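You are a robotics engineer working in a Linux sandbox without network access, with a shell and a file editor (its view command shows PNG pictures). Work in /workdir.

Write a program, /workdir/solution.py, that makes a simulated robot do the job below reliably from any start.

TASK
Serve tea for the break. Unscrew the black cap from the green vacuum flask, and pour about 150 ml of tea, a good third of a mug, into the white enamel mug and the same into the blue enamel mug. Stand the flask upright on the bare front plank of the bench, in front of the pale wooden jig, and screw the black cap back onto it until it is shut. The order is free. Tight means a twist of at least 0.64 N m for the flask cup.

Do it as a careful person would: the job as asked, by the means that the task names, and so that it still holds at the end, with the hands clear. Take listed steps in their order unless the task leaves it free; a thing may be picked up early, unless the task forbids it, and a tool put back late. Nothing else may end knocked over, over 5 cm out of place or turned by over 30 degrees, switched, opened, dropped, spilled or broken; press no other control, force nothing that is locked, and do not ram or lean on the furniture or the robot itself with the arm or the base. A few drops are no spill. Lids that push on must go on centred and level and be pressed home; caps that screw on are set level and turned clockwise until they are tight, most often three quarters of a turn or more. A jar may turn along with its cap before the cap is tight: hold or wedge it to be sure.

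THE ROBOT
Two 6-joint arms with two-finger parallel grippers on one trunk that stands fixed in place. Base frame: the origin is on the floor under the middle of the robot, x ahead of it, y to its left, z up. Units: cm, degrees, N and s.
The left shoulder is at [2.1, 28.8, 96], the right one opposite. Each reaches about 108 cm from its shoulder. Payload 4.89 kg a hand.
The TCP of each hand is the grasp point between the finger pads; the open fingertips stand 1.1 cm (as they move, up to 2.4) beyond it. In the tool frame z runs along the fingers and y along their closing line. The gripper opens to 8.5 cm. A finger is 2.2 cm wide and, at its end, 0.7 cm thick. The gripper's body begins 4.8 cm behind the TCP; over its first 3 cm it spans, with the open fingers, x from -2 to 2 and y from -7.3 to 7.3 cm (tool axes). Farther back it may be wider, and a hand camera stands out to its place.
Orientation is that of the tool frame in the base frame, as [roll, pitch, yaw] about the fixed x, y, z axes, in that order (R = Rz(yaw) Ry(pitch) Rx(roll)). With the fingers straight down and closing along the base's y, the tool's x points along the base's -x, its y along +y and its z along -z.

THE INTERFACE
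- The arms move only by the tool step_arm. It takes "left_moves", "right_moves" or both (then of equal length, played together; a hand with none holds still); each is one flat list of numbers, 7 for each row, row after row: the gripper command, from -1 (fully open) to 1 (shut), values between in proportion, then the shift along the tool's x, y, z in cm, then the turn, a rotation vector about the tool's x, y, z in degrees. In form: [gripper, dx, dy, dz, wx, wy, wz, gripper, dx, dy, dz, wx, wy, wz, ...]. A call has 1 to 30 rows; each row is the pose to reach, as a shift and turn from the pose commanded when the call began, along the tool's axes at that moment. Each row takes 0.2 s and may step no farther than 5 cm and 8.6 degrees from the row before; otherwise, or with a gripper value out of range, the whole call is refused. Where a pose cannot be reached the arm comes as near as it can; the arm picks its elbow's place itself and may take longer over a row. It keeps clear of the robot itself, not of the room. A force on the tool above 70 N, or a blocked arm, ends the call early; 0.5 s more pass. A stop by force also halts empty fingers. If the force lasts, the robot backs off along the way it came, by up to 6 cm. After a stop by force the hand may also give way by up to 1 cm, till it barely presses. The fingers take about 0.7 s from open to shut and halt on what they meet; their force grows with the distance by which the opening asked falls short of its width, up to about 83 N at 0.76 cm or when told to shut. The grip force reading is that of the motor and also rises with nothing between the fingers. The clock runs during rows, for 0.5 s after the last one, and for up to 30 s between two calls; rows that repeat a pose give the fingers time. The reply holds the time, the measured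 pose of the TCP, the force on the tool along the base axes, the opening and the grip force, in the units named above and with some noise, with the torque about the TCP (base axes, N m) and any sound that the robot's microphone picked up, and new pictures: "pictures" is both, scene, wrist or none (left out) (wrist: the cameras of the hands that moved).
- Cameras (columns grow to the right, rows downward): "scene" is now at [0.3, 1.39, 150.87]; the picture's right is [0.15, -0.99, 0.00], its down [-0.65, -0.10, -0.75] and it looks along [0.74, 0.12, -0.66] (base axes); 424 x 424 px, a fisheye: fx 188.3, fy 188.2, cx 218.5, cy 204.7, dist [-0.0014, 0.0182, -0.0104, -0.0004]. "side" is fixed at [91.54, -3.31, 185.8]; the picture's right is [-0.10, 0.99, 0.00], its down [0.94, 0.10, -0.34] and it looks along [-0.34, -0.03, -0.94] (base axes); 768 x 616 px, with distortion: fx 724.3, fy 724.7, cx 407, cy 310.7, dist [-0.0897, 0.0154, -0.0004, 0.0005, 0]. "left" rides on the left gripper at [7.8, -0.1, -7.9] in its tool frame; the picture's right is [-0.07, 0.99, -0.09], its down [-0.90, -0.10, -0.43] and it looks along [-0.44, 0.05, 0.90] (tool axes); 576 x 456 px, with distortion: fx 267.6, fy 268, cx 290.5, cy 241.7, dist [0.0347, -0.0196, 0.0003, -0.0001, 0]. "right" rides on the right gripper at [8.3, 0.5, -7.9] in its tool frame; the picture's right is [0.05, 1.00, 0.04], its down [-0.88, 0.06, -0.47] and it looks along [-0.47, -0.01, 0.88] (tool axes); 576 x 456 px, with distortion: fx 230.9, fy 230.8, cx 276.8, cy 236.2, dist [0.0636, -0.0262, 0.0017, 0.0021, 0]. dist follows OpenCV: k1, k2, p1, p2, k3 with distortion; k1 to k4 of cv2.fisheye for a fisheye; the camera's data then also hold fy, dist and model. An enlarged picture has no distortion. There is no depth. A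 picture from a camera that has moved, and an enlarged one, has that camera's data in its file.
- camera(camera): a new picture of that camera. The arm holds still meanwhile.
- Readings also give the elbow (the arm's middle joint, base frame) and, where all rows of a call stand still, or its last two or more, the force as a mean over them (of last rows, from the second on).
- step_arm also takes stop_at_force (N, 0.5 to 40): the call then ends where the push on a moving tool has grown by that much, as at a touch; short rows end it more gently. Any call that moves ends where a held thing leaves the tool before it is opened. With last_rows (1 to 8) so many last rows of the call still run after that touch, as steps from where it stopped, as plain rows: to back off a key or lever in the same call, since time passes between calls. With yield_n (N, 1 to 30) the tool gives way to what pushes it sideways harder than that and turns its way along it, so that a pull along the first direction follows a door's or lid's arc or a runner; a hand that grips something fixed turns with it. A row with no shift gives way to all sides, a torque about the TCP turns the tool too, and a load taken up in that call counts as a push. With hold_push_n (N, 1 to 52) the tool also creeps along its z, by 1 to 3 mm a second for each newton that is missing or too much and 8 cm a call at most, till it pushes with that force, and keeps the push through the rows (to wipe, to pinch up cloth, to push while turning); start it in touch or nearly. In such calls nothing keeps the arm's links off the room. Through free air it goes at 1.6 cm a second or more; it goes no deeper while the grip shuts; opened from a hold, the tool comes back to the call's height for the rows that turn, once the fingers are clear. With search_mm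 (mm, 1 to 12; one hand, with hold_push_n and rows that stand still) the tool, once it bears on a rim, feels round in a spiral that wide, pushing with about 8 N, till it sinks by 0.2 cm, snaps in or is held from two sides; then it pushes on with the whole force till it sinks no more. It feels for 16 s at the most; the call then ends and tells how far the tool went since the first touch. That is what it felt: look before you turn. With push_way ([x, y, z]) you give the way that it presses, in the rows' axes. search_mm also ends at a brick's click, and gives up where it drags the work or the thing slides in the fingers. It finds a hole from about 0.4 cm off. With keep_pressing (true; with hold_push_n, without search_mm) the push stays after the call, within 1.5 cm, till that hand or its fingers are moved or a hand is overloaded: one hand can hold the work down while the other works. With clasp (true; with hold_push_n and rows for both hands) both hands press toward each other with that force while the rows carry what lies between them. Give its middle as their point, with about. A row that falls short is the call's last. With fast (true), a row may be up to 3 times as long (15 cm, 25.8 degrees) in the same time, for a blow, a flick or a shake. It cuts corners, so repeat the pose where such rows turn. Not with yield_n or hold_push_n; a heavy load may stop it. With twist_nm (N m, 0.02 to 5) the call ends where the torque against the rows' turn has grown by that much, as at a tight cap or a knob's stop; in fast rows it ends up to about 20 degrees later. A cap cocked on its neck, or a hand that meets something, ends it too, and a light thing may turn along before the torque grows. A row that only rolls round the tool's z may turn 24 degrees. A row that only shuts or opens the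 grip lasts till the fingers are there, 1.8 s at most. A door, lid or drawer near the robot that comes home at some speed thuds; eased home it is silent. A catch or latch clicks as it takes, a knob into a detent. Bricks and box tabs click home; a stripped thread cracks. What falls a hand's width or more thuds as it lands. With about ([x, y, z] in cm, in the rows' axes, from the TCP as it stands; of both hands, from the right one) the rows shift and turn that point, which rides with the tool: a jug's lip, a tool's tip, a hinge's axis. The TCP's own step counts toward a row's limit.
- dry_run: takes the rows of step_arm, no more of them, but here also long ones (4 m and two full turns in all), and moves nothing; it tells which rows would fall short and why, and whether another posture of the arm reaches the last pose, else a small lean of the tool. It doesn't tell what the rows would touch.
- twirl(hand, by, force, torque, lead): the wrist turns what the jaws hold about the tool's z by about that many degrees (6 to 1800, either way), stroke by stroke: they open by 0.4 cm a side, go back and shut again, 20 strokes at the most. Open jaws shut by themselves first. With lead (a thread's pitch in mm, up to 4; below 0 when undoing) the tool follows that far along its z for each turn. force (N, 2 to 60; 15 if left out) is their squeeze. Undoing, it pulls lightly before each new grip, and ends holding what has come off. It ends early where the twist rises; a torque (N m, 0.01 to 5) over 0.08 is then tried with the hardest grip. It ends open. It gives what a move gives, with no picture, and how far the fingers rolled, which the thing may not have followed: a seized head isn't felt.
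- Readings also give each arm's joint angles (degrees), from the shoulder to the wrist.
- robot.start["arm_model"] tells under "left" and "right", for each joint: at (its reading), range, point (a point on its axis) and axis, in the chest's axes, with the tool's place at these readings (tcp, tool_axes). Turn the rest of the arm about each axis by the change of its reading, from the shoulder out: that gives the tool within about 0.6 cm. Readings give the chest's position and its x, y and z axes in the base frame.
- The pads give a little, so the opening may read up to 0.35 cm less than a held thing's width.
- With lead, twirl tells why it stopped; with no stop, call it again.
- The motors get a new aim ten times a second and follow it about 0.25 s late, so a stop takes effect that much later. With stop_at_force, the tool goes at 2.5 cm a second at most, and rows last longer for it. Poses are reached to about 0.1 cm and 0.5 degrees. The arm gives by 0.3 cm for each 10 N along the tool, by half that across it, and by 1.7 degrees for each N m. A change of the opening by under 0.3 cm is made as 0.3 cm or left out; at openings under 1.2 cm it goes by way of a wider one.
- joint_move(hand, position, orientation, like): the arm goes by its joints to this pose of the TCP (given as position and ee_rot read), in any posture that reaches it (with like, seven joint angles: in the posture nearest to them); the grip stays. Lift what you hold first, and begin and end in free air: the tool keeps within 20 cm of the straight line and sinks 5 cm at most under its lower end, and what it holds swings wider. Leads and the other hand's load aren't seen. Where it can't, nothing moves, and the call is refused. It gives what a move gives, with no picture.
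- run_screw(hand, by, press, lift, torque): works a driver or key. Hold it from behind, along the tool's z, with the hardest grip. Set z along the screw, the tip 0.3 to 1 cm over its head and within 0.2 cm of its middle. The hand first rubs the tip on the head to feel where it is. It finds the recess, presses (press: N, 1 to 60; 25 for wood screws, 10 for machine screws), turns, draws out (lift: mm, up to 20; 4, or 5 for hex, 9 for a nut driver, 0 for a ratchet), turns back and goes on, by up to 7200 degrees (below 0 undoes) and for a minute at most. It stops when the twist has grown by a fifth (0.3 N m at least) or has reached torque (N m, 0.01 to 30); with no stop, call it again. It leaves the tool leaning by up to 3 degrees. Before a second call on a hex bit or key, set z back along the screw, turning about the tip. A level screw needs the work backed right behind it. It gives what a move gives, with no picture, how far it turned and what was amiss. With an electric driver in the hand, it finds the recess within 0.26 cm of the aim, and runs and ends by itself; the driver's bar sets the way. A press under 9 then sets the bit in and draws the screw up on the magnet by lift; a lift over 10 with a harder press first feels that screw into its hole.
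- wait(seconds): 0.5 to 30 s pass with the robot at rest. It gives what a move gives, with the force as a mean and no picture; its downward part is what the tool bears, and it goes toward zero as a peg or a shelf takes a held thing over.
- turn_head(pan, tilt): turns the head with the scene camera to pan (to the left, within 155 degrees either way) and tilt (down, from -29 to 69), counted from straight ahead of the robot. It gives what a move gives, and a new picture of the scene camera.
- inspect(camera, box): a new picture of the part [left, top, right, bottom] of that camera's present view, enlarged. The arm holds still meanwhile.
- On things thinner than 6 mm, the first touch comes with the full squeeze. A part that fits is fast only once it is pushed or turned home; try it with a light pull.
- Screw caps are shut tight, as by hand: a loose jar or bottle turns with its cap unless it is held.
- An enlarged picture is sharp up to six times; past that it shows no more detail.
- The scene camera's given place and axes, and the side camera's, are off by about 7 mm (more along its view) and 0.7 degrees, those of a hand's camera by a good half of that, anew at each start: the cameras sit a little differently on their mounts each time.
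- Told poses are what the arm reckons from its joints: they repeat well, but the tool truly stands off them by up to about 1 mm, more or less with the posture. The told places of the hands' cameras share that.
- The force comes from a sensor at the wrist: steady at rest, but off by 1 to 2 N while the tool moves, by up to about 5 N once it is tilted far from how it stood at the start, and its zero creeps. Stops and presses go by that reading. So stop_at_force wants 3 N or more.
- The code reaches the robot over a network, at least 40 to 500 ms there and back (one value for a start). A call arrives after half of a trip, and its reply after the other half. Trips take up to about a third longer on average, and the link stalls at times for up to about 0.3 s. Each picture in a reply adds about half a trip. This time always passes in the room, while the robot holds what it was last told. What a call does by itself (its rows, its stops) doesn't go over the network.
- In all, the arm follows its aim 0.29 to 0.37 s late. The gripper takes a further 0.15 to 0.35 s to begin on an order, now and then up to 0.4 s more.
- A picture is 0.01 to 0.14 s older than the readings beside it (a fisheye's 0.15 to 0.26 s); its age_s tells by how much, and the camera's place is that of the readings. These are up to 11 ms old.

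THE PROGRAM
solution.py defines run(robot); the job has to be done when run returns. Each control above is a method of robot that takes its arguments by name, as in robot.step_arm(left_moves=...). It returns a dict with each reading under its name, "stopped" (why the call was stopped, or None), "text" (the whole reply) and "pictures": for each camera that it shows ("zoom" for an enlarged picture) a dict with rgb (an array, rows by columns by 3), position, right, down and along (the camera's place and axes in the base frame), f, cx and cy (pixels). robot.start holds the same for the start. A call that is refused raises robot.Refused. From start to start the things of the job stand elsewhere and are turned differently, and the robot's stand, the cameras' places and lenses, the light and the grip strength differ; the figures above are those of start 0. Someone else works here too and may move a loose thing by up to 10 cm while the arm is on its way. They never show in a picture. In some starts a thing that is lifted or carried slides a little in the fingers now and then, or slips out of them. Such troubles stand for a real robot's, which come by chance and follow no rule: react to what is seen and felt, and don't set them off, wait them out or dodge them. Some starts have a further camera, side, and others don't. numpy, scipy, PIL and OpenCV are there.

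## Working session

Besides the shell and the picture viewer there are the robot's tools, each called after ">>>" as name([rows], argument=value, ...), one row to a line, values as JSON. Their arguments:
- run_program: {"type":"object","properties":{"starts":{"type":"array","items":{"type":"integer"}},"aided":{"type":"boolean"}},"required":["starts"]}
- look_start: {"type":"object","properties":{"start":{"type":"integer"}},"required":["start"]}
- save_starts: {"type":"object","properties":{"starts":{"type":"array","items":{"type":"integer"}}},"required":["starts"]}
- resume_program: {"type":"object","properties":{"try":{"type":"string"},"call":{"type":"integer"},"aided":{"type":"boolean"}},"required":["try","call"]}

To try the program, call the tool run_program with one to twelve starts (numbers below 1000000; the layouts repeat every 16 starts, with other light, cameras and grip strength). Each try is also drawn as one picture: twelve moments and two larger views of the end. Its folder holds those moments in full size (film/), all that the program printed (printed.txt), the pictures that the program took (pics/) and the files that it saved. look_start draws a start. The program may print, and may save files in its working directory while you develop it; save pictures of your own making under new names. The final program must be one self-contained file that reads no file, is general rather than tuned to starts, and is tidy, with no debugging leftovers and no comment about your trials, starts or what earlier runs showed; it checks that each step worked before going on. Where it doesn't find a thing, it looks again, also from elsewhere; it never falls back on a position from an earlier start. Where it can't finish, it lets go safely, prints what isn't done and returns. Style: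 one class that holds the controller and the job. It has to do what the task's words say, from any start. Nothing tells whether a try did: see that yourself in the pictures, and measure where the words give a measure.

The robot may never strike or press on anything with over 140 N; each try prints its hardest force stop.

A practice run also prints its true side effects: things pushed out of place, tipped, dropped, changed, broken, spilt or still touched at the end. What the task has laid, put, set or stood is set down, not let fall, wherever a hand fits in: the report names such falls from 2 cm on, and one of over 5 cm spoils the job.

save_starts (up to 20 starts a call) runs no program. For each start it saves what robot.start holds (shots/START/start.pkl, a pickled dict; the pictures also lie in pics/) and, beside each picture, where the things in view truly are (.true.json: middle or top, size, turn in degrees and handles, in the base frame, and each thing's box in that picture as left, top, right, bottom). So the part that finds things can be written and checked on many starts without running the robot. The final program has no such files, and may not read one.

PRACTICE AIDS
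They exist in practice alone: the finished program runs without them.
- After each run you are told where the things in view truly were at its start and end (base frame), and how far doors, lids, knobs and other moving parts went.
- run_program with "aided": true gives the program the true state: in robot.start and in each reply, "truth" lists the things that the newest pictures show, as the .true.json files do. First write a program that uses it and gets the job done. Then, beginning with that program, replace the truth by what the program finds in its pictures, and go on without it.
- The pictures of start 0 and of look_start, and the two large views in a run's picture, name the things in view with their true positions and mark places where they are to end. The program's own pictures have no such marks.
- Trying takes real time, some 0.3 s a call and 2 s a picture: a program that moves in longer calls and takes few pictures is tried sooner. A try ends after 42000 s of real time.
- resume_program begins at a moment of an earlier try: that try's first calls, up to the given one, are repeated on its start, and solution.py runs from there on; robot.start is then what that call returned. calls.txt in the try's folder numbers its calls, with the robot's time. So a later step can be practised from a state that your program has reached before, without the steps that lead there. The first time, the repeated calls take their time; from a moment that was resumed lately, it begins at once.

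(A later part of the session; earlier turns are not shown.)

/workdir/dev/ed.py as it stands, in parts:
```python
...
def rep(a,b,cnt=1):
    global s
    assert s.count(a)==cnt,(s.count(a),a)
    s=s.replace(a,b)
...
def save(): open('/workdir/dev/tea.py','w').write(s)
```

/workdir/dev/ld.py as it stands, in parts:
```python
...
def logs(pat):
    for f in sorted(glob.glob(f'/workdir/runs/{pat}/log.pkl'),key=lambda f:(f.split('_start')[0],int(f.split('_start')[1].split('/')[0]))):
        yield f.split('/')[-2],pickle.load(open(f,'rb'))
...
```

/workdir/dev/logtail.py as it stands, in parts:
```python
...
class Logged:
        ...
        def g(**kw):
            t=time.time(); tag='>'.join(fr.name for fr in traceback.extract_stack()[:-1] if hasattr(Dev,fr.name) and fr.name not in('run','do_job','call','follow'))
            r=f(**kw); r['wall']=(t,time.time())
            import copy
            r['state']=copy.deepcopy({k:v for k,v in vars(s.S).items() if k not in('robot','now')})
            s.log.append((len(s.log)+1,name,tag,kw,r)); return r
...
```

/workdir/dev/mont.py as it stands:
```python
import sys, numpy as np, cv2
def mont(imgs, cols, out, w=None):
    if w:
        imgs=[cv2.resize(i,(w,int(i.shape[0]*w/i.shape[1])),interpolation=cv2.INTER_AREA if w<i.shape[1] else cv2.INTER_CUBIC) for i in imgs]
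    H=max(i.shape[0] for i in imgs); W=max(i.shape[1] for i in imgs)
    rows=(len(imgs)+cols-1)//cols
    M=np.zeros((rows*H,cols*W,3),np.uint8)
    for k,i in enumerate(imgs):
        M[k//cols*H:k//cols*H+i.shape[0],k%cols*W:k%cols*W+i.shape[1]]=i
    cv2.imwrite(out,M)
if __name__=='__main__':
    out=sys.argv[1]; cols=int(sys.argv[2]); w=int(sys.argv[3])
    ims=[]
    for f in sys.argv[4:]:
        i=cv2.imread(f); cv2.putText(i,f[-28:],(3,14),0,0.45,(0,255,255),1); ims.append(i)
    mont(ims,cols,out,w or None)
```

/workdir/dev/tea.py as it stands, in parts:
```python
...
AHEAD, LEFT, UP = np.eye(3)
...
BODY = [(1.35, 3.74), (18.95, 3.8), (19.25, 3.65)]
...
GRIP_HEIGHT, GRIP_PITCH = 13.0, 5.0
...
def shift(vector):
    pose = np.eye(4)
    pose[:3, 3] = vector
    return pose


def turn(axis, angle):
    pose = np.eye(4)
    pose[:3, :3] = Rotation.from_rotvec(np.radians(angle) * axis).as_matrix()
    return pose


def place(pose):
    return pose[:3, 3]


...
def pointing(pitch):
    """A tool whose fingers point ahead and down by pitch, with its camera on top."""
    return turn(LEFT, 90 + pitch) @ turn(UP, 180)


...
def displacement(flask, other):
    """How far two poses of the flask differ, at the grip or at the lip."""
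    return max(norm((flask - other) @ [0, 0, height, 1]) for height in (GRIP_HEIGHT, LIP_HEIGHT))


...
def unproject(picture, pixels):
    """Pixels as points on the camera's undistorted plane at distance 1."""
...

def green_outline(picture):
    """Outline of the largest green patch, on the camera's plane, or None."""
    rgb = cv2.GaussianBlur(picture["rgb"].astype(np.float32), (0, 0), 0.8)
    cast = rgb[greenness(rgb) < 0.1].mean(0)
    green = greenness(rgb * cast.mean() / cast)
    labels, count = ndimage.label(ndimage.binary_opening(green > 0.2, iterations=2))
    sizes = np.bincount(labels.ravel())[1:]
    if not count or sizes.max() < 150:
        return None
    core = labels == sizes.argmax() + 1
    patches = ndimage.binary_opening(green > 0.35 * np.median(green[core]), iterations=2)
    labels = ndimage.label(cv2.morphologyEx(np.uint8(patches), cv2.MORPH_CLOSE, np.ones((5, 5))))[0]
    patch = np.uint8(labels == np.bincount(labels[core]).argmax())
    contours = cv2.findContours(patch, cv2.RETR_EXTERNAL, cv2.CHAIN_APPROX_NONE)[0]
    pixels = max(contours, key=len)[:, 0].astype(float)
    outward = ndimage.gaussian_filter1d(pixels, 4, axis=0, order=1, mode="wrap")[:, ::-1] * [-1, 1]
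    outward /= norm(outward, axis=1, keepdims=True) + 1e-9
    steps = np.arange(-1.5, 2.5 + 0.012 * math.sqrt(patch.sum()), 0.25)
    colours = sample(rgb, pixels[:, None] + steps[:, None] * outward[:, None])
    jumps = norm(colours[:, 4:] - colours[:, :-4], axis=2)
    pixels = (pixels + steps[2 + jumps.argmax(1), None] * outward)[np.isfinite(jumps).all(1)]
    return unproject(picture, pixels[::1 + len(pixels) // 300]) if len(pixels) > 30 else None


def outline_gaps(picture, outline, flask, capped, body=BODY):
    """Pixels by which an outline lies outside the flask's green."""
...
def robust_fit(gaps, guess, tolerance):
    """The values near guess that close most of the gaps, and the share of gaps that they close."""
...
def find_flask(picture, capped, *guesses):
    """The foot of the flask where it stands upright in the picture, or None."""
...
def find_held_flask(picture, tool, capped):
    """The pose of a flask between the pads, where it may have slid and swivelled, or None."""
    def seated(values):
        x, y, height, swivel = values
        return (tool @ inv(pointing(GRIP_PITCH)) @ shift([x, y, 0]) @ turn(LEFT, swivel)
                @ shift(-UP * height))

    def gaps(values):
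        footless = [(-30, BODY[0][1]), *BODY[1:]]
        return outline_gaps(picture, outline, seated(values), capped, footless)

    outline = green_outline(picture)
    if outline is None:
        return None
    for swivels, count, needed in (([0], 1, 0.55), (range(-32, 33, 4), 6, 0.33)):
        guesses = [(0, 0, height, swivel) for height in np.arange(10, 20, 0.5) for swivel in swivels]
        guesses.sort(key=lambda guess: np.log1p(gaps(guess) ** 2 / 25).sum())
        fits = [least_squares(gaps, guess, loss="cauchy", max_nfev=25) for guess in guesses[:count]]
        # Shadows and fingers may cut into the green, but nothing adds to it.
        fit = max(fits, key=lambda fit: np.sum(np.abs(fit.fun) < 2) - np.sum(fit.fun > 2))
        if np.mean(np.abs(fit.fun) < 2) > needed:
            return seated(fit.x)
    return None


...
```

```bash
cd /workdir/dev; for f in d1.py d2.py logtail.py ed.py ev.py show.py inhand.py w1.py h0.py h2.py res.py v5.py p1.py; do echo "=== $f"; cat $f; done; ls ../runs | tail -50; df -h /workdir | tail -1
```

```text
=== d1.py


class Dev(TeaServer):
    def dose(self,amount):
        pass
=== d2.py


class Dev(TeaServer):
    doses=0
    def face_mug(self,name):
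        p=TeaServer.face_mug(self,name); self.weigh(1)
        print(f"v{tea_volume(p,self.mugs[name]+UP*MUG_HEIGHT):.0f}",end=' ')
        return p
    def dose(self,amount):
        halves=int(self.robot.start['left_position'][0]*100)%3==0
        TeaServer.dose(self,amount/2 if halves and amount>140 else amount)
        print(f"t{self.tilt():.1f} k{self.tea:.0f}",end=' ')
    def serve(self,name):
        TeaServer.serve(self,name)
        if name==self.capper:
            self.lean(self.mugs[name],self.leaning[1],brimming(self.tea)-4)
            if self.secure:
                self.tip(108,0.6); self.weigh(2); self.lean(*self.leaning,DRY_TILT); self.face_mug(name)
=== logtail.py


import pickle, time, traceback
class Logged:
    def __init__(s,robot):
        s.r=robot; s.start=robot.start; s.Refused=robot.Refused; s.log=[]; s.S=None
    def __getattr__(s,name):
        f=getattr(s.r,name)
        def g(**kw):
            t=time.time(); tag='>'.join(fr.name for fr in traceback.extract_stack()[:-1] if hasattr(Dev,fr.name) and fr.name not in('run','do_job','call','follow'))
            r=f(**kw); r['wall']=(t,time.time())
            import copy
            r['state']=copy.deepcopy({k:v for k,v in vars(s.S).items() if k not in('robot','now')})
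            s.log.append((len(s.log)+1,name,tag,kw,r)); return r
        return g
def run(robot):
    L=Logged(robot); L.S=Dev(L)
    try: L.S.run()
    finally: pickle.dump(L.log,open('log.pkl','wb'))
=== ed.py
s=open('/workdir/dev/tea.py').read()
def rep(a,b,cnt=1):
    global s
    assert s.count(a)==cnt,(s.count(a),a)
    s=s.replace(a,b)
def between(a,b,new):
    global s
    assert s.count(a)==1,(s.count(a),a)
    i=s.index(a); j=s.index(b,i)
    s=s[:i]+new+s[j:]
def save(): open('/workdir/dev/tea.py','w').write(s)
=== ev.py
import sys
from inhand import *
np.set_printoptions(precision=1,suppress=True,linewidth=250)
for n,L in logs(sys.argv[1]):
    out=[]; mugs=None; foff=None; coff=None; fpos=None; t=0; mine=99
    for k,name,tag,kw,r in L:
        if 'left_position' not in r: continue
        st=r['state']; H,C=st['holder'],st['capper']; t=r['clock']; T=r.get('truth',[]); short='>'.join(tag.split('>')[-2:])
        if not H: continue
        mine=min(mine,r[H+'_joint angles'][3],r[C+'_joint angles'][3])
        ms=[m['centre'] for m in T if 'mug' in m['name']]
        if len(ms)==2:
            if mugs is not None and np.abs(np.subtract(ms,mugs)).max()>0.25: out.append(f'MUG {k} {short} {mugs}->{ms}')
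            mugs=ms
        f=[m for m in T if m['name']=='vacuum flask']; c=[m for m in T if m['name']=='flask cup']
        if f and st['hold'] is not None:
            o=place(inv(tool(r,H))@shift(f[0]['centre'])); fpos=None
            if foff is not None and norm(o-foff)>0.3: out.append(f'slide {k} {short} {o-foff}')
            if foff is None or norm(o-foff)>0.3: foff=o
        elif f:
            foff=None
            if fpos is not None and norm(np.subtract(f[0]['centre'],fpos))>0.35: out.append(f"FLASK {k} {short} {fpos}->{f[0]['centre']}")
            fpos=f[0]['centre']
        if c and not st['capped']:
            o=place(inv(tool(r,C))@shift(c[0]['centre']))
            if coff is not None and norm(o-coff)>0.3: out.append(f"capslide {k} {short} {o-coff} {c[0]['tilt']}")
            if coff is None or norm(o-coff)>0.3: coff=o
        if name=='twirl': out.append(f"tw{r['fingers rolled']:.0f}"+('' if 'come off' in str(r['stopped']) or 'torque asked' in str(r['stopped']) else ' '+str(r['stopped'])))
        elif 'search_mm' in kw: out.append(f"SEARCH {k} {r['stopped']}")
        elif r['stopped'] and 'lower' not in tag and 'unscrew>probe' not in tag or 'left the' in str(r['stopped']): out.append(f"STOP {k} {short} {r['stopped'].split(':')[1][:45]}")
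        if tag.endswith('regrip>stand_flask>set_grip'): out.append('regrip')
        out+=[f'!{k} {a[:30]} {r[a] if "sound" in a else ""}' for a in r if 'reach' in a or 'sound' in a]
    print(n,H,f't{t:.0f} w{L[-1][4]["wall"][1]-L[0][4]["wall"][0]:.0f} e{mine:.0f}','; '.join(out)[:int(sys.argv[2]) if len(sys.argv)>2 else 900])
=== show.py
import sys
from ld import *
np.set_printoptions(precision=1,suppress=True,linewidth=250)
a,b=(int(sys.argv[2]),int(sys.argv[3])) if len(sys.argv)>3 else (0,9999)
for n,L in logs(sys.argv[1]):
    print(n)
    for k,name,tag,kw,r in L:
        if not a<=k<=b: continue
        h=kw.get('hand') or ('left' if 'left_moves' in kw else 'right' if 'right_moves' in kw else r['state']['holder'])
        s=f"{k} {'' if name=='step_arm' else name} {'>'.join(tag.split('>')[-3:])}"
        if 'clock' in r and h and h+'_position' in r:
            s+=f" t{r['clock']} {h[0]} {np.array(r[h+'_position'])} F{np.array(r[h+'_force'])} Tz{r[h+'_ft_torque'][2]} o{r[h+'_opening']} e{r[h+'_joint angles'][3]:.0f} r{r[h+'_joint angles'][6]:.0f}"
            if r['stopped']: s+=' STOP '+r['stopped'][:90]
            if name=='twirl': s+=f" rolled {r.get('fingers rolled')} {r.get('strokes')}"
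            s+=''.join(' !'+k for k in r if 'reach' in k or 'sound' in k or 'clear' in k)
        elif name=='camera' and '-c' not in sys.argv: continue
        print(s)
=== inhand.py
import sys
from ld import logs
from tea import *
np.set_printoptions(precision=2,suppress=True,linewidth=250)
def tool(r,h):
    p=shift(r[h+'_position']); p[:3,:3]=Rotation.from_euler('xyz',r[h+'_ee_rot'],degrees=True).as_matrix(); return p
def shots(L):
    last=None
    for i,(k,name,tag,kw,r) in enumerate(L):
        if 'left_position' in r: last=r
        if name=='camera':
            st=r['state']; H=kw['camera']; pic=dict(r['pictures'][H]); T=tool(last,H)
            if st['camera_error'] is not None and H==st['holder']: pic['position']=pic['position']+T[:3,:3]@st['camera_error']
            yield k,tag,st,pic,T,r,last
if __name__=='__main__':
  for n,L in logs(sys.argv[1]):
    print(n,L[-1][4]['state']['camera_error'])
    for k,tag,st,pic,T,r,last in shots(L):
        f=[t for t in r.get('truth',[]) if t['name']=='vacuum flask']
        s=f"{k} {'>'.join(tag.split('>')[-3:-1])}"
        if st['hold'] is None:
            e=find_flask(pic,st.get('capped',st.get('cap_lift') is not None))
            if f and e is not None: s+=f" err {e+UP*12.65-f[0]['centre']}"
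        else:
            fl=T@np.linalg.inv(st['hold']); I=np.linalg.inv(fl); e=find_held_flask(pic,T,st.get('capped',st.get('cap_lift') is not None))
            if f: s+=f" true {place(I@shift(f[0]['centre']))-UP*12.65} tilt {f[0]['tilt']-math.degrees(math.acos(min(1,fl[2,2]))):.0f}"
            if e is not None: s+=f" seen {place(I@e@shift(UP*12.65))-UP*12.65} {rotvec(I@e)[1]:.1f} top {place(I@e@shift(UP*25))[:2]}"
        print(s)
=== w1.py
from inhand import *
for n,L in logs(sys.argv[1]):
    out=[]; pc=0; pw=L[0][4]['wall'][0]; cur=None
    for k,name,tag,kw,r in L:
        if 'clock' not in r: continue
        t=[x for x in tag.split('>') if x in('prepare','take_flask','uncap','near_mug','face_mug','gauge','dose','serve','stand_flask','present','seat_cap','tighten','clear_capper','leave_flask')][-1]
        if cur is None or cur[0]!=t: cur=[t,0,0]; out.append(cur)
        cur[1]+=r['clock']-pc; cur[2]+=r['wall'][1]-pw; pc=r['clock']; pw=r['wall'][1]
    print(n,' '.join(f"{t[:6]}:{a:.0f}s×{b/max(a,.1):.0f}" for t,a,b in out)[:int(sys.argv[2])])
=== h0.py
# dataset of all distinct hand pictures of the flask with truth
from inhand import *
import pickle
D=[]
for pat in ('010_*','016_*','020_*'):
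  for n,L in logs(pat):
    seen=[]
    for k,tag,st,pic,T,r,last in shots(L):
        f=[t for t in r.get('truth',[]) if t['name']=='vacuum flask']
        if not f or (n=='016_start46' and k>46) or (n=='016_start32' and k>100) or st['camera_error'] is None: continue
        key=np.r_[T.ravel(),10*(st['hold'] is None),10*st['capped']]
        if any(np.abs(key-s).max()<0.3 for s in seen): continue
        seen.append(key); D.append(dict(n=n,k=k,tag=tag,pic=pic,T=T,c=np.array(f[0]['centre']),st=st))
print(len(D)); pickle.dump(D,open('hand.pkl','wb'))
=== h2.py
from tea import *
import pickle,time
from multiprocessing import Pool
np.set_printoptions(precision=2,suppress=True,linewidth=200)
D=pickle.load(open('hand.pkl','rb'))
def job(i):
    d=D[i]; st=d['st']; t=time.process_time()
    if st['hold'] is None:
        f=find_flask(d['pic'],st['capped'],st['foot']); e=9 if f is None else norm(f+UP*12.65-d['c']); sw=0
    else:
        f=find_held_flask(d['pic'],d['T'],st['capped']); e=9 if f is None else norm(place(f@shift(UP*12.65))-d['c'])
        sw=0 if f is None else displacement(f,d['T']@inv(st['hold']))
    return i,st['hold'] is not None,e,sw,time.process_time()-t
if __name__=='__main__':
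    with Pool(2) as p: O=np.array(p.map(job,range(len(D))))
    for h in (0,1):
        A=O[O[:,1]==h]; print(h,len(A),np.percentile(A[:,2],[50,90,99]),A[:,4].mean().round(2),[(D[int(o[0])]['n'],D[int(o[0])]['k'],o[2].round(1).item()) for o in A if o[2]>0.5])
    print(' '.join(f"{D[int(o[0])]['n'][1:3]}/{D[int(o[0])]['n'][-2:]}:{D[int(o[0])]['k']}={o[3]:.1f}" for o in O if o[3]>0.6))
=== res.py
# python3 res.py RUN CALL body.py : solution that restores the state after CALL and runs job(S)
import sys,pickle,base64
from ld import logs
run,call,body=sys.argv[1],int(sys.argv[2]),sys.argv[3]
L=next(logs(run))[1]; st=L[call][4]['state'] if call<len(L) else L[-1][4]['state']
st['grip']=L[call-1][4]['state']['grip']
later=[(n,kw) for k,n,t,kw,r in L[call:call+8]]
tail=f'''

import pickle,base64
STATE,LATER=pickle.loads(base64.b64decode({base64.b64encode(pickle.dumps((st,later)))!r}))
np.set_printoptions(precision=1,suppress=True,linewidth=200)
class Dev(TeaServer):
    def __init__(s,robot):
        robot.start.setdefault('arm_model',{{h:{{'point':[[0,0,0]]}} for h in SIDE}})
        for k,v in (('chest axes',np.eye(3)),('chest position',np.zeros(3))): robot.start.setdefault(k,v)
        TeaServer.__init__(s,robot); s.secure=STATE['hold'] is not None; vars(s).update(STATE)
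    def run(s): job(s)
'''
open('../solution.py','w').write(open('tea.py').read()+tail+open(body).read()+open('logtail.py').read())
=== v5.py
from inhand import *
from mont import mont
ims=[]
for a in sys.argv[1:]:
  run,calls=a.split(':')
  for n,L in logs(run):
    for k,tag,st,pic,T,r,last in shots(L):
        if str(k) not in calls.split(','): continue
        im=pic['rgb'][...,::-1].copy(); o=green_outline(pic)
        if o is not None:
            for p in project(pic,pic['position']+np.c_[o,np.ones(len(o))]@camera_axes(pic)): cv2.circle(im,(int(p[0]),int(p[1])),1,(0,0,255),-1)
        ims.append(im)
mont(ims,min(3,len(ims)),'m1.png',440)
=== p1.py
import pickle,time
from lay import layout
import base
from tea import *
np.set_printoptions(precision=1,suppress=True)
print(pointing(5)[:3,:3]-base.level_tool(0,5), Rotation.from_matrix(pointing(5)[:3,:3]).as_euler('xyz',degrees=True))
class R: pass
def setup(s):
    r=R(); r.start=pickle.load(open(f'/workdir/shots/{s}/start.pkl','rb'))
    T=layout(s); S=TeaServer(r)
    f=[t for t in T if t['name']=='vacuum flask'][0]; zb=f['foot_top_z'][0]
    ms=sorted([np.array([*t['centre'][:2],zb])-1.6*heading(t['yaw']) for t in T if 'mug' in t['name']],key=lambda m:m[1])
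    B=[t for t in T if 'bench' in t['name']][0]
    S.inward=heading(B['yaw']+90); S.edge=np.array(B['top'])-13.9*S.inward; S.foot=np.array([*f['centre'][:2],zb]); S.mugs=dict(zip(('right','left'),ms))
    return S,r
if __name__=='__main__':
  for s in range(16):
    S,r=setup(s)
    t=time.time()
    try: S.choose_hands()
    except RuntimeError as e: print(s,e); continue
    c,w=S.flask_spot(S.foot,True); cc,cs=S.cap_spot()
    print(s,S.holder,'%.1fs'%(time.time()-t),'work %.1f'%c,w[:2],'d%.0f r%.1f'%(S.depth(w),S.room(w)),'cap %.1f'%cc,cs[:2])
    A={h:base.Arm(r.start['arm_model'][h],r.start['chest position'],r.start['chest axes']) for h in SIDE}
    P=S.over(w,31); print('     capper',A[S.capper].ik(P[:3,3],P[:3,:3],A[S.capper].at))
    for n in (S.holder,S.capper):
        c,tw=S.pour_way(n,w); q=[10,20,110,40,-80,0]; out=[]
        for th in (0,25,66,100):
            P=pour_pose(S.mugs[n],tw,th)@shift(UP*13)@pointing(5); q=A[S.holder].ik(P[:3,3],P[:3,:3],q); out.append(q[2:].round().astype(int))
        w=place(pour_pose(S.mugs[n],tw,0))
        print('    ',n,'%.1f'%c,tw,'d%.0f'%S.depth(w),*out)
008_start7
008_start8
009_start0
009_start10
009_start11
009_start7
010_start32
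010_start33
010_start34
010_start35
010_start36
010_start37
010_start38
010_start39
010_start40
010_start41
010_start42
010_start43
011_start33
012_start33
013_start33
014_start32
015_start35
016_start32
016_start34
016_start40
016_start44
016_start45
016_start46
016_start47
016_start48
016_start49
016_start50
016_start51
016_start52
017_start32
018_start32
019_start32
020_start53
020_start54
020_start55
020_start56
020_start57
020_start58
020_start59
020_start60
020_start61
020_start62
020_start63
020_start64
/dev/vda        252G  5.1G   77G   7% /
```

```bash
cd /workdir/dev; time python3 h2.py; python3 v5.py 016_start45:72,108 016_start32:64 020_start54:113
```

```text
0 181 [0.14 0.26 2.08] 0.06 [('016_start45', 72, 9.0), ('016_start45', 108, 9.0)]
1 572 [0.13 0.24 9.  ] 0.09 [('010_start38', 89, 0.5), ('016_start32', 64, 9.0), ('016_start45', 117, 9.0), ('020_start53', 146, 9.0), ('020_start53', 157, 9.0), ('020_start54', 113, 1.0), ('020_start63', 128, 9.0), ('020_start64', 146, 9.0), ('020_start64', 157, 9.0)]
10/33:50=0.8 10/33:66=1.3 10/34:46=0.6 10/37:29=1.7 10/38:89=0.6 10/40:29=1.7 10/40:33=1.8 10/40:39=3.2 10/41:54=0.7 16/32:66=1.4 16/32:68=1.4 16/32:77=1.4 16/32:88=1.4 16/32:90=1.2 16/32:95=1.4 16/32:98=1.4 16/40:34=0.6 16/40:38=0.7 16/40:127=1.0 16/45:57=1.1 16/45:89=0.7 16/45:91=0.7 16/45:93=0.6 16/45:95=0.7 20/54:60=0.8 20/54:113=1.2 20/54:129=1.2 20/61:114=0.6 20/64:159=0.7 20/64:238=1.1
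real	0m35.150s
user	1m1.259s
sys	0m2.228s
```

View /workdir/dev/m1.png

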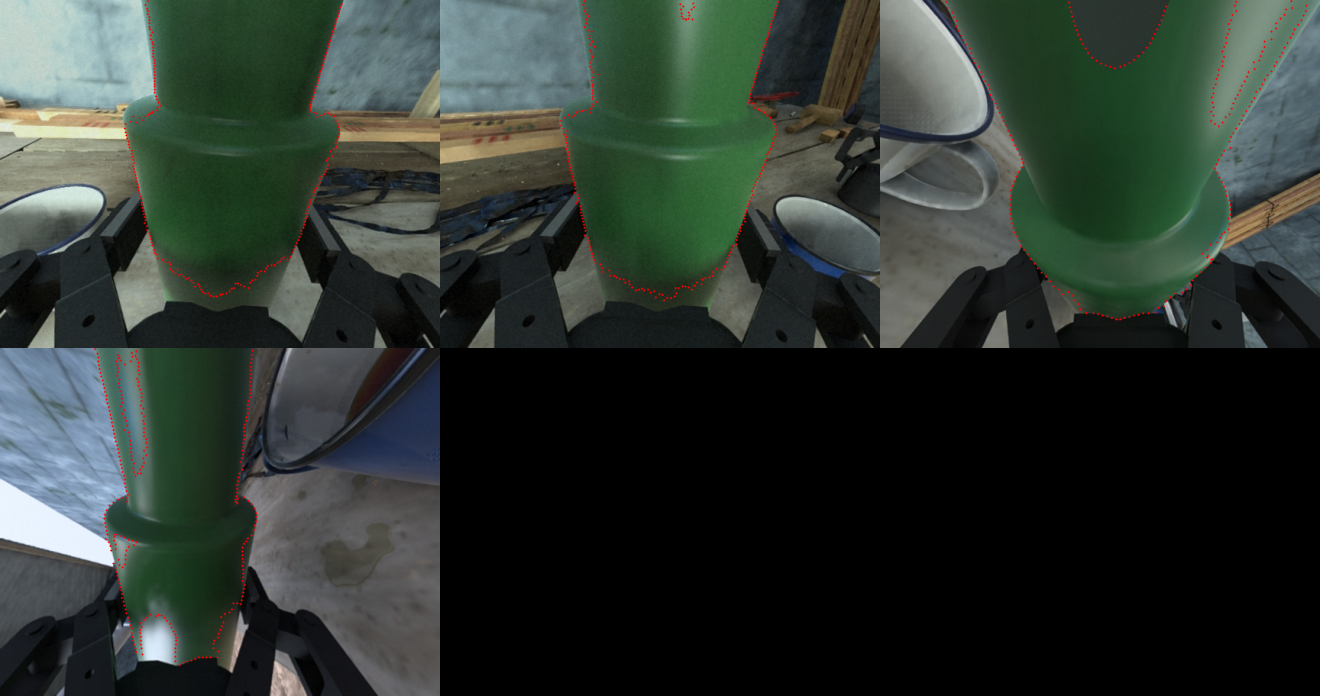

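```bash
cd /workdir/dev; cat > h3.py <<'E'
from tea import *
import tea
import pickle,time
from multiprocessing import Pool
np.set_printoptions(precision=2,suppress=True,linewidth=200)
D=pickle.load(open('hand.pkl','rb'))
def held(picture, tool, capped):
    def seated(values):
        x, y, height, swivel = values
        return (tool @ inv(pointing(GRIP_PITCH)) @ shift([x, y, 0]) @ turn(LEFT, swivel) @ shift(-UP * height))
    def gaps(values):
        footless = [(-30, BODY[0][1]), *BODY[1:]]
        return outline_gaps(picture, outline, seated(values), capped, footless)
    outline = green_outline(picture); out=[]
    for swivels, count in (([0], 1), (range(-32, 33, 4), 6)):
        guesses = [(0, 0, height, swivel) for height in np.arange(10, 20, 0.5) for swivel in swivels]
        guesses.sort(key=lambda guess: np.log1p(gaps(guess) ** 2 / 25).sum())
        fits = [least_squares(gaps, guess, loss="cauchy", max_nfev=25) for guess in guesses[:count]]
        fit = max(fits, key=lambda fit: np.sum(np.abs(fit.fun) < 2) - np.sum(fit.fun > 2))
        out.append((seated(fit.x),fit.fun,fit.x))
        if np.mean(np.abs(fit.fun)<2)>0.6: break
    return out
def job(i):
    d=D[i]; st=d['st']
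    if st['hold'] is None:
        o=green_outline(d['pic']); g=lambda foot: outline_gaps(d['pic'], o, shift(foot), st['capped'])
        f,sh=robust_fit(g,st['foot'],2); G=g(f)
        return [(i,0,norm(f+UP*12.65-d['c']),sh,np.mean(G>2),np.mean(G>4),np.mean(np.abs(G)<2)/np.mean(G>-8),0,0,0,0,0)]
    return [(i,1+l,norm(place(f@shift(UP*12.65))-d['c']),np.mean(np.abs(G)<2),np.mean(G>2),np.mean(G>4),np.mean(np.abs(G)<2)/np.mean(G>-8),displacement(f,d['T']@inv(st['hold'])),*x) for l,(f,G,x) in enumerate(held(d['pic'],d['T'],st['capped']))]
if __name__=='__main__':
    with Pool(2) as p: O=np.array(sum(p.map(job,range(len(D))),[]))
    np.save('h3.npy',O)
    for h in (0,1,2):
        A=O[O[:,1]==h]; print(h,len(A)); print(np.percentile(A[:,2:7],[0,1,10,50,90,99,100],axis=0))
    for o in O:
        if o[3]<0.42 or o[2]>0.45 : print(D[int(o[0])]['n'][1:3],D[int(o[0])]['n'][-2:],D[int(o[0])]['k'],o[1:])
E
python3 h3.py
```

```text
0 181
[[0.03 0.4  0.   0.   0.57]
 [0.04 0.56 0.01 0.   0.69]
 [0.07 0.7  0.02 0.   0.87]
 [0.14 0.94 0.04 0.   0.94]
 [0.26 0.97 0.07 0.02 0.97]
 [0.32 0.99 0.12 0.04 0.99]
 [0.35 0.99 0.16 0.04 0.99]]
1 572
[[0.02 0.05 0.01 0.   0.07]
 [0.03 0.09 0.02 0.   0.16]
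 [0.06 0.56 0.03 0.   0.72]
 [0.13 0.7  0.06 0.02 0.86]
 [0.27 0.79 0.14 0.08 0.92]
 [4.08 0.89 0.36 0.34 0.94]
 [4.36 0.93 0.55 0.52 0.96]]
2 77
[[0.02 0.24 0.02 0.   0.44]
 [0.03 0.27 0.04 0.   0.47]
 [0.06 0.38 0.07 0.01 0.58]
 [0.16 0.52 0.12 0.06 0.7 ]
 [0.31 0.58 0.2  0.14 0.78]
 [0.98 0.6  0.26 0.21 0.86]
 [1.04 0.62 0.27 0.21 0.89]]
10 38 89 [ 1.    0.5   0.42  0.23  0.17  0.56  0.65  0.31  0.31 13.25  1.03]
10 38 89 [ 2.    0.5   0.42  0.23  0.17  0.56  0.65  0.31  0.31 13.25  1.03]
10 41 54 [ 1.    0.3   0.4   0.27  0.16  0.5   0.69  0.31  0.11 13.5   0.74]
10 41 54 [ 2.    0.3   0.4   0.27  0.16  0.5   0.69  0.31  0.11 13.5   0.74]
16 32 64 [ 1.    4.08  0.09  0.42  0.4   0.15  3.72 -0.4  -0.04  9.37 -1.83]
16 32 64 [  2.     0.13   0.3    0.22   0.21   0.44   3.36  -0.43   0.1   13.37 -13.93]
16 32 66 [ 1.    4.36  0.08  0.38  0.36  0.14  6.3  -0.81 -0.12  9.64 -1.37]
16 32 68 [ 1.    4.08  0.06  0.4   0.38  0.11  6.13 -0.81 -0.09  9.89 -0.7 ]
16 32 70 [ 1.    3.93  0.05  0.55  0.52  0.07  5.38 -0.36  0.07 10.07 -0.12]
16 32 77 [ 1.    4.29  0.07  0.37  0.34  0.12  6.33 -0.86 -0.11  9.76 -0.64]
16 32 88 [ 1.    4.26  0.1   0.36  0.34  0.18  6.33 -0.81 -0.1   9.77 -0.77]
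16 32 90 [ 1.    3.92  0.07  0.53  0.5   0.11  6.32 -0.22 -0.01 10.12 -0.09]
16 32 90 [  2.     0.2    0.4    0.21   0.16   0.57   1.25  -0.19  -0.07  14.02 -16.74]
16 32 95 [ 1.    4.32  0.11  0.29  0.26  0.23  6.33 -0.99 -0.16  9.71 -0.75]
16 32 98 [ 1.    4.22  0.09  0.34  0.32  0.17  6.27 -0.87 -0.12  9.79 -0.96]
16 45 51 [ 1.    0.05  0.42  0.17  0.06  0.59  0.14  0.06 -0.06 13.08 -0.91]
16 45 51 [ 2.    0.05  0.42  0.17  0.06  0.59  0.14  0.06 -0.06 13.08 -0.91]
16 45 53 [ 2.    0.46  0.47  0.18  0.06  0.63  0.56  0.06 -0.07 13.62 -1.15]
16 45 108 [0.   0.05 0.4  0.16 0.02 0.57 0.   0.   0.   0.   0.  ]
16 45 111 [ 1.    0.41  0.38  0.21  0.14  0.52  0.39  0.   -0.09 13.51 -0.89]
16 45 117 [ 1.    0.21  0.33  0.12  0.08  0.61  0.3  -0.08  0.04 13.27  1.05]
16 45 117 [ 2.    0.21  0.33  0.12  0.08  0.61  0.3  -0.08  0.04 13.27  1.05]
20 53 135 [ 1.    0.17  0.4   0.17  0.09  0.59  0.36  0.12  0.1  12.97  1.2 ]
20 53 135 [ 2.    0.17  0.4   0.17  0.09  0.59  0.36  0.12  0.1  12.97  1.2 ]
20 53 146 [ 1.    0.27  0.3   0.21  0.12  0.49  0.44  0.27  0.14 13.01  0.84]
20 53 146 [ 2.    0.26  0.3   0.21  0.12  0.5   0.46  0.26  0.14 13.01  0.93]
20 53 157 [ 1.    0.25  0.28  0.14  0.09  0.55  0.51  0.23  0.16 13.    1.31]
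20 53 157 [ 2.    0.25  0.28  0.14  0.08  0.55  0.5   0.23  0.16 13.    1.28]
20 54 113 [ 1.    0.96  0.35  0.14  0.11  0.6   1.17  0.11  0.11 14.21  0.58]
20 54 113 [ 2.    0.96  0.35  0.14  0.11  0.6   1.17  0.11  0.11 14.21  0.58]
20 61 99 [ 1.    0.78  0.41  0.16  0.11  0.59  0.99  0.24  0.05 13.85  0.71]
20 61 109 [ 1.    0.83  0.41  0.23  0.17  0.54  1.03  0.25  0.09 13.91  0.44]
20 61 142 [ 1.    0.59  0.38  0.22  0.17  0.52  0.76  0.21  0.1  13.76  0.27]
20 63 117 [ 1.    2.34  0.3   0.35  0.28  0.39  2.43  0.07  0.01 15.4   1.51]
20 63 117 [ 2.    0.06  0.4   0.16  0.11  0.62  0.45  0.08  0.03 13.11  1.88]
20 63 128 [ 1.    2.25  0.22  0.32  0.27  0.35  2.26  0.28 -0.04 15.24  0.01]
20 63 128 [ 2.    0.17  0.33  0.16  0.14  0.57  0.51  0.19  0.01 13.11  1.62]
20 64 146 [ 1.    0.32  0.32  0.14  0.11  0.58  0.43  0.26  0.24 13.11  0.32]
20 64 146 [ 2.    0.32  0.32  0.14  0.11  0.58  0.43  0.26  0.24 13.11  0.32]
20 64 157 [ 1.    1.04  0.24  0.18  0.14  0.48  1.25  0.2   0.25 14.19  0.35]
20 64 157 [ 2.    1.04  0.24  0.18  0.14  0.48  1.25  0.2   0.25 14.19  0.35]
```

```bash
cd /workdir/dev; cat > h4.py <<'E'
# edge sharpness against gap
from tea import *
import tea,inspect,pickle
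from multiprocessing import Pool
np.set_printoptions(precision=2,suppress=True,linewidth=200)
src=inspect.getsource(green_outline).replace("    return unproject(picture, pixels[::1 + len(pixels) // 300]) if len(pixels) > 30 else None","    ok=np.isfinite(jumps).all(1)\n    return unproject(picture,pixels), jumps.max(1)[ok], colours[ok].mean((1,2))").replace('def green_outline','def go')
exec(src)
D=pickle.load(open('hand.pkl','rb')); O=np.load('h3.npy')
def job(o):
    d=D[int(o[0])]; st=d['st']; x,y,h,s=o[8:]
    f=d['T'] @ inv(pointing(GRIP_PITCH)) @ shift([x, y, 0]) @ turn(LEFT, s) @ shift(-UP * h)
    ol,j,c=go(d['pic']); G=outline_gaps(d['pic'],ol,f,st['capped'],[(-30, BODY[0][1]), *BODY[1:]])
    return np.c_[G,j,j/(c+10),j/np.percentile(j,75),(j/(c+10))/np.percentile(j/(c+10),75)]
if __name__=='__main__':
    with Pool(2) as p: A=np.concatenate(p.map(job,[o for o in O if o[1]>0 and o[2]<0.3]))
    for nm,m in (('in',np.abs(A[:,0])<2),('deep',A[:,0]<-8),('out',A[:,0]>4)):
        print(nm,m.mean()); print(np.percentile(A[m,1:],[2,5,10,25,50,75,90,95],axis=0).T)
E
python3 h4.py
```

```text
in 0.6701093004876317
[[ 4.99  6.79  8.86 13.11 21.08 32.72 44.83 52.78]
 [ 0.07  0.09  0.1   0.15  0.22  0.35  0.59  0.76]
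 [ 0.21  0.27  0.34  0.5   0.77  1.11  1.5   1.8 ]
 [ 0.23  0.28  0.34  0.48  0.72  1.07  1.8   2.43]]
deep 0.19132872045490795
[[ 0.91  1.12  1.37  1.97  3.06  5.35 12.05 21.47]
 [ 0.01  0.02  0.02  0.03  0.04  0.08  0.22  0.42]
 [ 0.03  0.04  0.05  0.07  0.12  0.22  0.48  0.79]
 [ 0.04  0.05  0.06  0.09  0.14  0.29  0.7   1.28]]
out 0.030291951835384398
[[ 1.63  2.58  3.93  9.02 18.89 30.82 42.88 51.62]
 [ 0.05  0.08  0.11  0.18  0.34  0.53  0.71  0.82]
 [ 0.06  0.1   0.17  0.39  0.73  1.15  1.57  1.85]
 [ 0.18  0.26  0.37  0.62  1.12  1.8   2.48  3.08]]
```

```bash
cd /workdir/dev; python3 - <<'E'
from ed import *
rep('''    pixels = (pixels + steps[2 + jumps.argmax(1), None] * outward)[np.isfinite(jumps).all(1)]
''','''    sharp = jumps.max(1) > 0.3 * np.percentile(np.nan_to_num(jumps.max(1)), 80)
    pixels = (pixels + steps[2 + jumps.argmax(1), None] * outward)[sharp]
''')
rep('"""Outline of the largest green patch, on the camera\'s plane, or None."""','"""The sharp parts of the largest green patch\'s outline, on the camera\'s plane, or None."""')
save()
E
python3 h3.py | sed 's/^/ /' | head -70
```

```text
 0 181
 [[0.02 0.59 0.   0.   0.66]
  [0.04 0.73 0.01 0.   0.75]
  [0.07 0.85 0.02 0.   0.89]
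  [0.14 0.95 0.04 0.   0.95]
  [0.25 0.97 0.07 0.02 0.97]
  [0.33 0.99 0.12 0.03 0.99]
  [0.78 0.99 0.16 0.07 0.99]]
 1 572
 [[ 0.02  0.1   0.    0.    0.14]
  [ 0.03  0.17  0.01  0.    0.22]
  [ 0.07  0.74  0.03  0.    0.8 ]
  [ 0.13  0.87  0.06  0.01  0.9 ]
  [ 0.25  0.93  0.12  0.05  0.94]
  [ 5.56  0.96  0.42  0.37  0.97]
  [20.49  0.97  0.56  0.53  0.98]]
 2 14
 [[0.02 0.33 0.   0.   0.62]
  [0.03 0.34 0.01 0.   0.62]
  [0.09 0.47 0.02 0.   0.65]
  [0.17 0.69 0.08 0.02 0.82]
  [0.23 0.77 0.15 0.05 0.88]
  [0.31 0.82 0.19 0.1  0.9 ]
  [0.32 0.83 0.2  0.1  0.9 ]]
 16 32 64 [ 1.    4.18  0.1   0.47  0.41  0.14  3.77 -0.81 -0.08  9.3   0.1 ]
 16 32 66 [ 1.    8.33  0.14  0.45  0.37  0.19  9.94 -0.12 -0.17  5.59 -7.01]
 16 32 68 [  1.    20.49   0.27   0.42   0.4    0.34  22.21  -4.75  -0.79  -4.43 -23.36]
 16 32 70 [  1.    13.95   0.29   0.45   0.42   0.33  13.92  -1.73  -0.55   0.58 -18.93]
 16 32 77 [ 1.    9.96  0.18  0.41  0.37  0.24 11.47  0.07 -0.33  3.98 -9.32]
 16 32 88 [  1.    16.99   0.12   0.38   0.32   0.18  18.32  -4.77  -0.67  -1.62 -10.32]
 16 32 90 [ 1.   10.49  0.14  0.56  0.53  0.17 11.98  0.06 -0.33  3.53 -7.97]
 16 32 95 [ 1.    4.43  0.14  0.42  0.39  0.19  6.32 -0.36 -0.18  9.52 -4.93]
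 16 32 98 [ 1.    4.31  0.1   0.44  0.38  0.16  6.37 -0.91 -0.23  9.71 -0.56]
 16 45 106 [0.   0.78 0.69 0.12 0.07 0.76 0.   0.   0.   0.   0.  ]
 20 53 157 [ 1.    0.1   0.33  0.05  0.    0.69  0.17  0.13  0.04 12.93  0.33]
 20 53 157 [ 2.    0.1   0.33  0.05  0.    0.69  0.17  0.13  0.04 12.93  0.33]
```

```bash
cd /workdir/dev; python3 - <<'E'
from ed import *
rep("(([0], 1, 0.55), (range(-32, 33, 4), 6, 0.33))","(([0], 1, 0.6), (range(-32, 33, 4), 6, 0.42))")
save()
E
python3 h2.py; cat g1.py; time python3 g1.py
```

```text
0 181 [0.14 0.25 0.33] 0.06 [('016_start45', 106, 0.8)]
1 572 [0.13 0.24 0.35] 0.06 [('020_start53', 157, 9.0)]
10/33:50=0.9 10/33:66=1.3 10/34:46=0.7 10/37:29=1.7 10/37:126=0.6 10/40:29=1.8 10/40:33=1.8 10/40:39=3.2 16/32:64=3.6 16/32:66=1.5 16/32:68=1.4 16/32:77=1.5 16/32:88=1.4 16/32:90=1.4 16/32:95=1.4 16/32:98=1.5 16/40:31=0.6 16/40:34=0.7 16/40:38=0.7 16/40:127=1.0 16/45:57=1.1 16/45:89=0.6 16/45:91=0.6 16/45:93=0.6 16/45:95=0.7 20/54:60=0.8 20/54:129=1.2 20/61:114=0.6 20/64:159=0.7 20/64:238=1.1
from inhand import *
for n,L in logs(sys.argv[1]):
    out=[]; W=[]; tilt=None
    for k,name,tag,kw,r in L:
        if 'gauge' not in tag: continue
        st=r['state']; H=st['holder']
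        if name=='wait':
            W.append(-r[H+'_mean force'][2]/0.00981)
            if len(W)==3:
                t=math.degrees(math.acos((tool(r,H)@inv(st['hold']))[2,2]))
                f=[t for t in r.get('truth',[]) if t['name']=='vacuum flask']
                out.append(f"{t:.1f}({f[0]['tilt'] if f else ''}):{W[0]:.0f} {W[0]-W[1]:.0f},{W[1]-W[2]:.0f}"); W=[]
    print(n[4:],' | '.join(out[-5:]))Traceback (most recent call last):
  File "/workdir/dev/g1.py", line 2, in <module>
    for n,L in logs(sys.argv[1]):
                    ~~~~~~~~^^^
IndexError: list index out of range

real	0m0.360s
user	0m0.535s
sys	0m0.028s
```

```bash
cd /workdir/dev; cat ld.py; cat > s1.py <<'E'
from inhand import *
out=[]
for pat in sys.argv[1:]:
  for n,L in logs(pat):
    Z=[(k,r) for k,name,tag,kw,r in L if name=='inspect'][:2]
    f=[t for k,name,tag,kw,r in L[:12] for t in r.get('truth',[]) if t['name']=='vacuum flask'][0]
    es=[find_flask(r['pictures']['zoom'],True) for k,r in Z]
    out.append(n[-2:]+':'+','.join('None' if e is None else f"{norm(e+UP*12.65-f['centre']):.1f}" for e in es))
print(' '.join(out))
E
python3 s1.py '010_*' '016_*' '020_*'
```

```text
import pickle,glob,sys,numpy as np,cv2
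from base import heading,UP
def logs(pat):
    for f in sorted(glob.glob(f'/workdir/runs/{pat}/log.pkl'),key=lambda f:(f.split('_start')[0],int(f.split('_start')[1].split('/')[0]))):
        yield f.split('/')[-2],pickle.load(open(f,'rb'))
def truth(r):
    T=r['truth']
    f=[t for t in T if t['name']=='vacuum flask'][0]; zb=f['centre'][2]-12.65
    F=np.array([*f['centre'][:2],zb])
    mugs=sorted([np.array([*t['centre'][:2],t['foot_top_z'][0]])-1.6*heading(t['yaw']) for t in T if 'mug' in t['name']],key=lambda m:m[1])
    B=[t for t in T if 'bench' in t['name']]
    return F,mugs,B[0] if B else None
32:2.5,1.2 33:2.8,1.6 34:3.8,1.0 35:3.4,0.7 36:2.6,0.2 37:3.5,1.2 38:3.5,1.9 39:5.3,2.7 40:1.9,1.0 41:3.7,1.7 42:4.5,2.1 43:2.6,1.1 32:2.5,1.2 34:3.6,0.9 40:1.9,1.0 44:2.2,0.3 45:3.0,0.4 46:2.5,1.7 47:3.3,0.9 48:3.1,1.2 49:3.7,1.1 50:4.9,1.8 51:1.7,1.2 52:1.8,1.5 53:4.8,1.4 54:5.3,1.7 55:1.4,2.3 56:2.7,1.6 57:2.6,0.8 60:2.2,1.0 61:3.0,0.4 62:4.8,2.1 63:3.8,1.4 64:2.6,1.6
```

```bash
cd /workdir/runs; ls 016_start46 014_start32; cd ../dev; for p in '010_*' '016_*' '020_*'; do python3 ev.py "$p" 3000 | grep -i "capslide\|left the" | sed 's/; /\n   /g' | grep -i "start\|capslide\|left the" | cut -c1-150 | head -30; done
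```

```text
014_start32:
calls.txt
film
film.png
pics
printed.txt
solution.py

016_start46:
calls.txt
film
film.png
log.pkl
pics
printed.txt
solution.py
010_start32 left t105 w170 e31 tw-370
   capslide 42 rest_cap>move [-29.  -25.9  15.9] 87
   STOP 42 rest_cap>move  the held thing left the tool
   capslide 43 clear_capper>set_grip [-13.   -7.4  -0.1] 98
   capslide 44 raise_capper>move [-0.4 -0.5 11.5] 96
   capslide 45 clear_capper>move [ -7.1 -23.9   5.1] 96
010_start33 left t379 w505 e26 slide 39 uncap>unscrew [-0.2 -0.1 -0.7]
   capslide 47 rest_cap>move [ 0.2 -0.  -0.9] 0
   capslide 131 tighten>move [-0.5  0.   0.2] 1
010_start34 left t143 w195 e28 slide 39 uncap>unscrew [-0.2  0.  -0.5]
   capslide 41 rest_cap>move [ 0.1 -0.1 27.4] 0
   STOP 41 rest_cap>move  the held thing left the tool
   capslide 44 clear_capper>move [ -7.4 -23.8   5.3] 0
010_start36 right t277 w342 e26 tw-650
   capslide 101 tighten>move [-0.1 -0.1 -0.3] 0
010_start37 left t254 w304 e31 regrip
   capslide 116 recap>tighten [0.1 0.  0.3] 0
010_start38 right t288 w395 e24 tw-470
   capslide 131 tighten>set_grip [ 0.4 -0.1 -0.4] 1
   capslide 133 recap>tighten [-0.5  0.3  0.5] 0
010_start39 left t266 w314 e27 tw-550
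   capslide 96 tighten>set_grip [ 0.3 -0.1  0.2] 0
   capslide 97 tighten>move [-0.2  0.1 -0.4] 0
010_start41 right t274 w370 e28 slide 39 uncap>unscrew [-0.2  0.   0.3]
   capslide 97 tighten>move [ 0.1 -0.3 -0.2] 0
   capslide 98 recap>tighten [0.2 0.3 0.3] 0
016_start32 left t408 w687 e1 slide 63 lean>guide [-0.4 -0.  -0.1]
   capslide 103 tighten>move [-0.   0.  -0.9] 1
   STOP 112 unscrew>set_grip  the held thing left the tool
016_start34 left t254 w425 e31 slide 80 carry>guide [-0.5  0.   0. ]
   capslide 109 tighten>set_grip [ 0.1  0.3 -0.4] 0
   capslide 110 tighten>move [-0.  -0.1  0.3] 0
016_start40 right t344 w620 e25 slide 30 carry>guide [-0.6 -0.  -0.1]
   capslide 167 tighten>set_grip [ 0.2  0.  -0.4] 0
   capslide 168 tighten>move [-0.3 -0.1  0.1] 0
016_start44 left t180 w298 e32 slide 75 carry>guide [-0.4  0.   0. ]
   capslide 92 seat_cap>move [ 6.6  3.  21.7] 0
   STOP 92 seat_cap>move  the held thing left the tool
   capslide 94 clear_capper>move [ -7.3 -23.9  11.3] 0
016_start46 right t121 w186 e32 slide 47 rest_cap>move [-1.1 -0.3  3.3]
   capslide 48 clear_capper>set_grip [  8.1 -17.6  17.1] 89
   capslide 49 clear_capper>move [ 20.7 -14.7   7.7] 89
016_start47 left t418 w679 e28 SEARCH 238 stopped in row 3 (right hand): it sank and bears again, or is held from two sides
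   capslide 240 tighten>move [ 0.3 -0.   0. ] 1
016_start48 left t133 w209 e34 capslide 68 stand_flask>move [ -7.4 -22.8  29.8] 0
020_start53 left t540 w28560 e32 capslide 218 seat_cap>move [0.  0.1 0.3] 0
   capslide 223 tighten>move [ 0.1 -0.1 -0.4] 0
020_start54 right t448 w24352 e27 slide 52 carry>guide [-0.5  0.   0. ]
   capslide 211 tighten>move [-0.2  0.4  0.1] 1
020_start56 right t484 w27519 e27 capslide 192 lower>probe [-0.   0.1  0.3] 0
   capslide 194 tighten>move [-0.  -0.2 -0.2] 0
020_start57 right t361 w16627 e28 capslide 65 rest_cap>move [ 0.1 -0.2 -0.7] 0
   capslide 137 seat_cap>move [0.1 0.1 0.3] 2
   capslide 142 tighten>move [-0.1  0.2 -0.3] 1
020_start60 left t141 w206 e37 STOP 54 rest_cap>move  the held thing left the tool
   capslide 65 release_flask>move [ -7.  -24.1  27.7] 180
020_start61 left t340 w22674 e25 capslide 161 tighten>move [ 0.1 -0.3 -0.1] 0
020_start62 right t636 w31974 e28 slide 177 lean>guide [-0.4  0.   0.1]
   capslide 273 tighten>move [ 0.2  0.  -0.5] 0
020_start64 left t668 w32875 e34 slide 95 lean>guide [-0.6  0.1 -0.1]
   capslide 275 tighten>move [ 0.4 -0.1 -0.2] 0
```

```bash
cd /workdir/dev; ls ../runs/014_start32/pics; cat mont.py; python3 - <<'E'
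import glob,cv2
from mont import mont
fs=sorted(glob.glob('../runs/014_start32/pics/*.png'))[-9:]
print(fs)
mont([cv2.imread(f) for f in fs],3,'m1.png',520)
E
```

```text
058_scene.json
058_scene.png
059_zoom.json
059_zoom.png
062_right.json
062_right.png
064_right.json
064_right.png
import sys, numpy as np, cv2
def mont(imgs, cols, out, w=None):
    if w:
        imgs=[cv2.resize(i,(w,int(i.shape[0]*w/i.shape[1])),interpolation=cv2.INTER_AREA if w<i.shape[1] else cv2.INTER_CUBIC) for i in imgs]
    H=max(i.shape[0] for i in imgs); W=max(i.shape[1] for i in imgs)
    rows=(len(imgs)+cols-1)//cols
    M=np.zeros((rows*H,cols*W,3),np.uint8)
    for k,i in enumerate(imgs):
        M[k//cols*H:k//cols*H+i.shape[0],k%cols*W:k%cols*W+i.shape[1]]=i
    cv2.imwrite(out,M)
if __name__=='__main__':
    out=sys.argv[1]; cols=int(sys.argv[2]); w=int(sys.argv[3])
    ims=[]
    for f in sys.argv[4:]:
        i=cv2.imread(f); cv2.putText(i,f[-28:],(3,14),0,0.45,(0,255,255),1); ims.append(i)
    mont(ims,cols,out,w or None)
['../runs/014_start32/pics/058_scene.png', '../runs/014_start32/pics/059_zoom.png', '../runs/014_start32/pics/062_right.png', '../runs/014_start32/pics/064_right.png']
```

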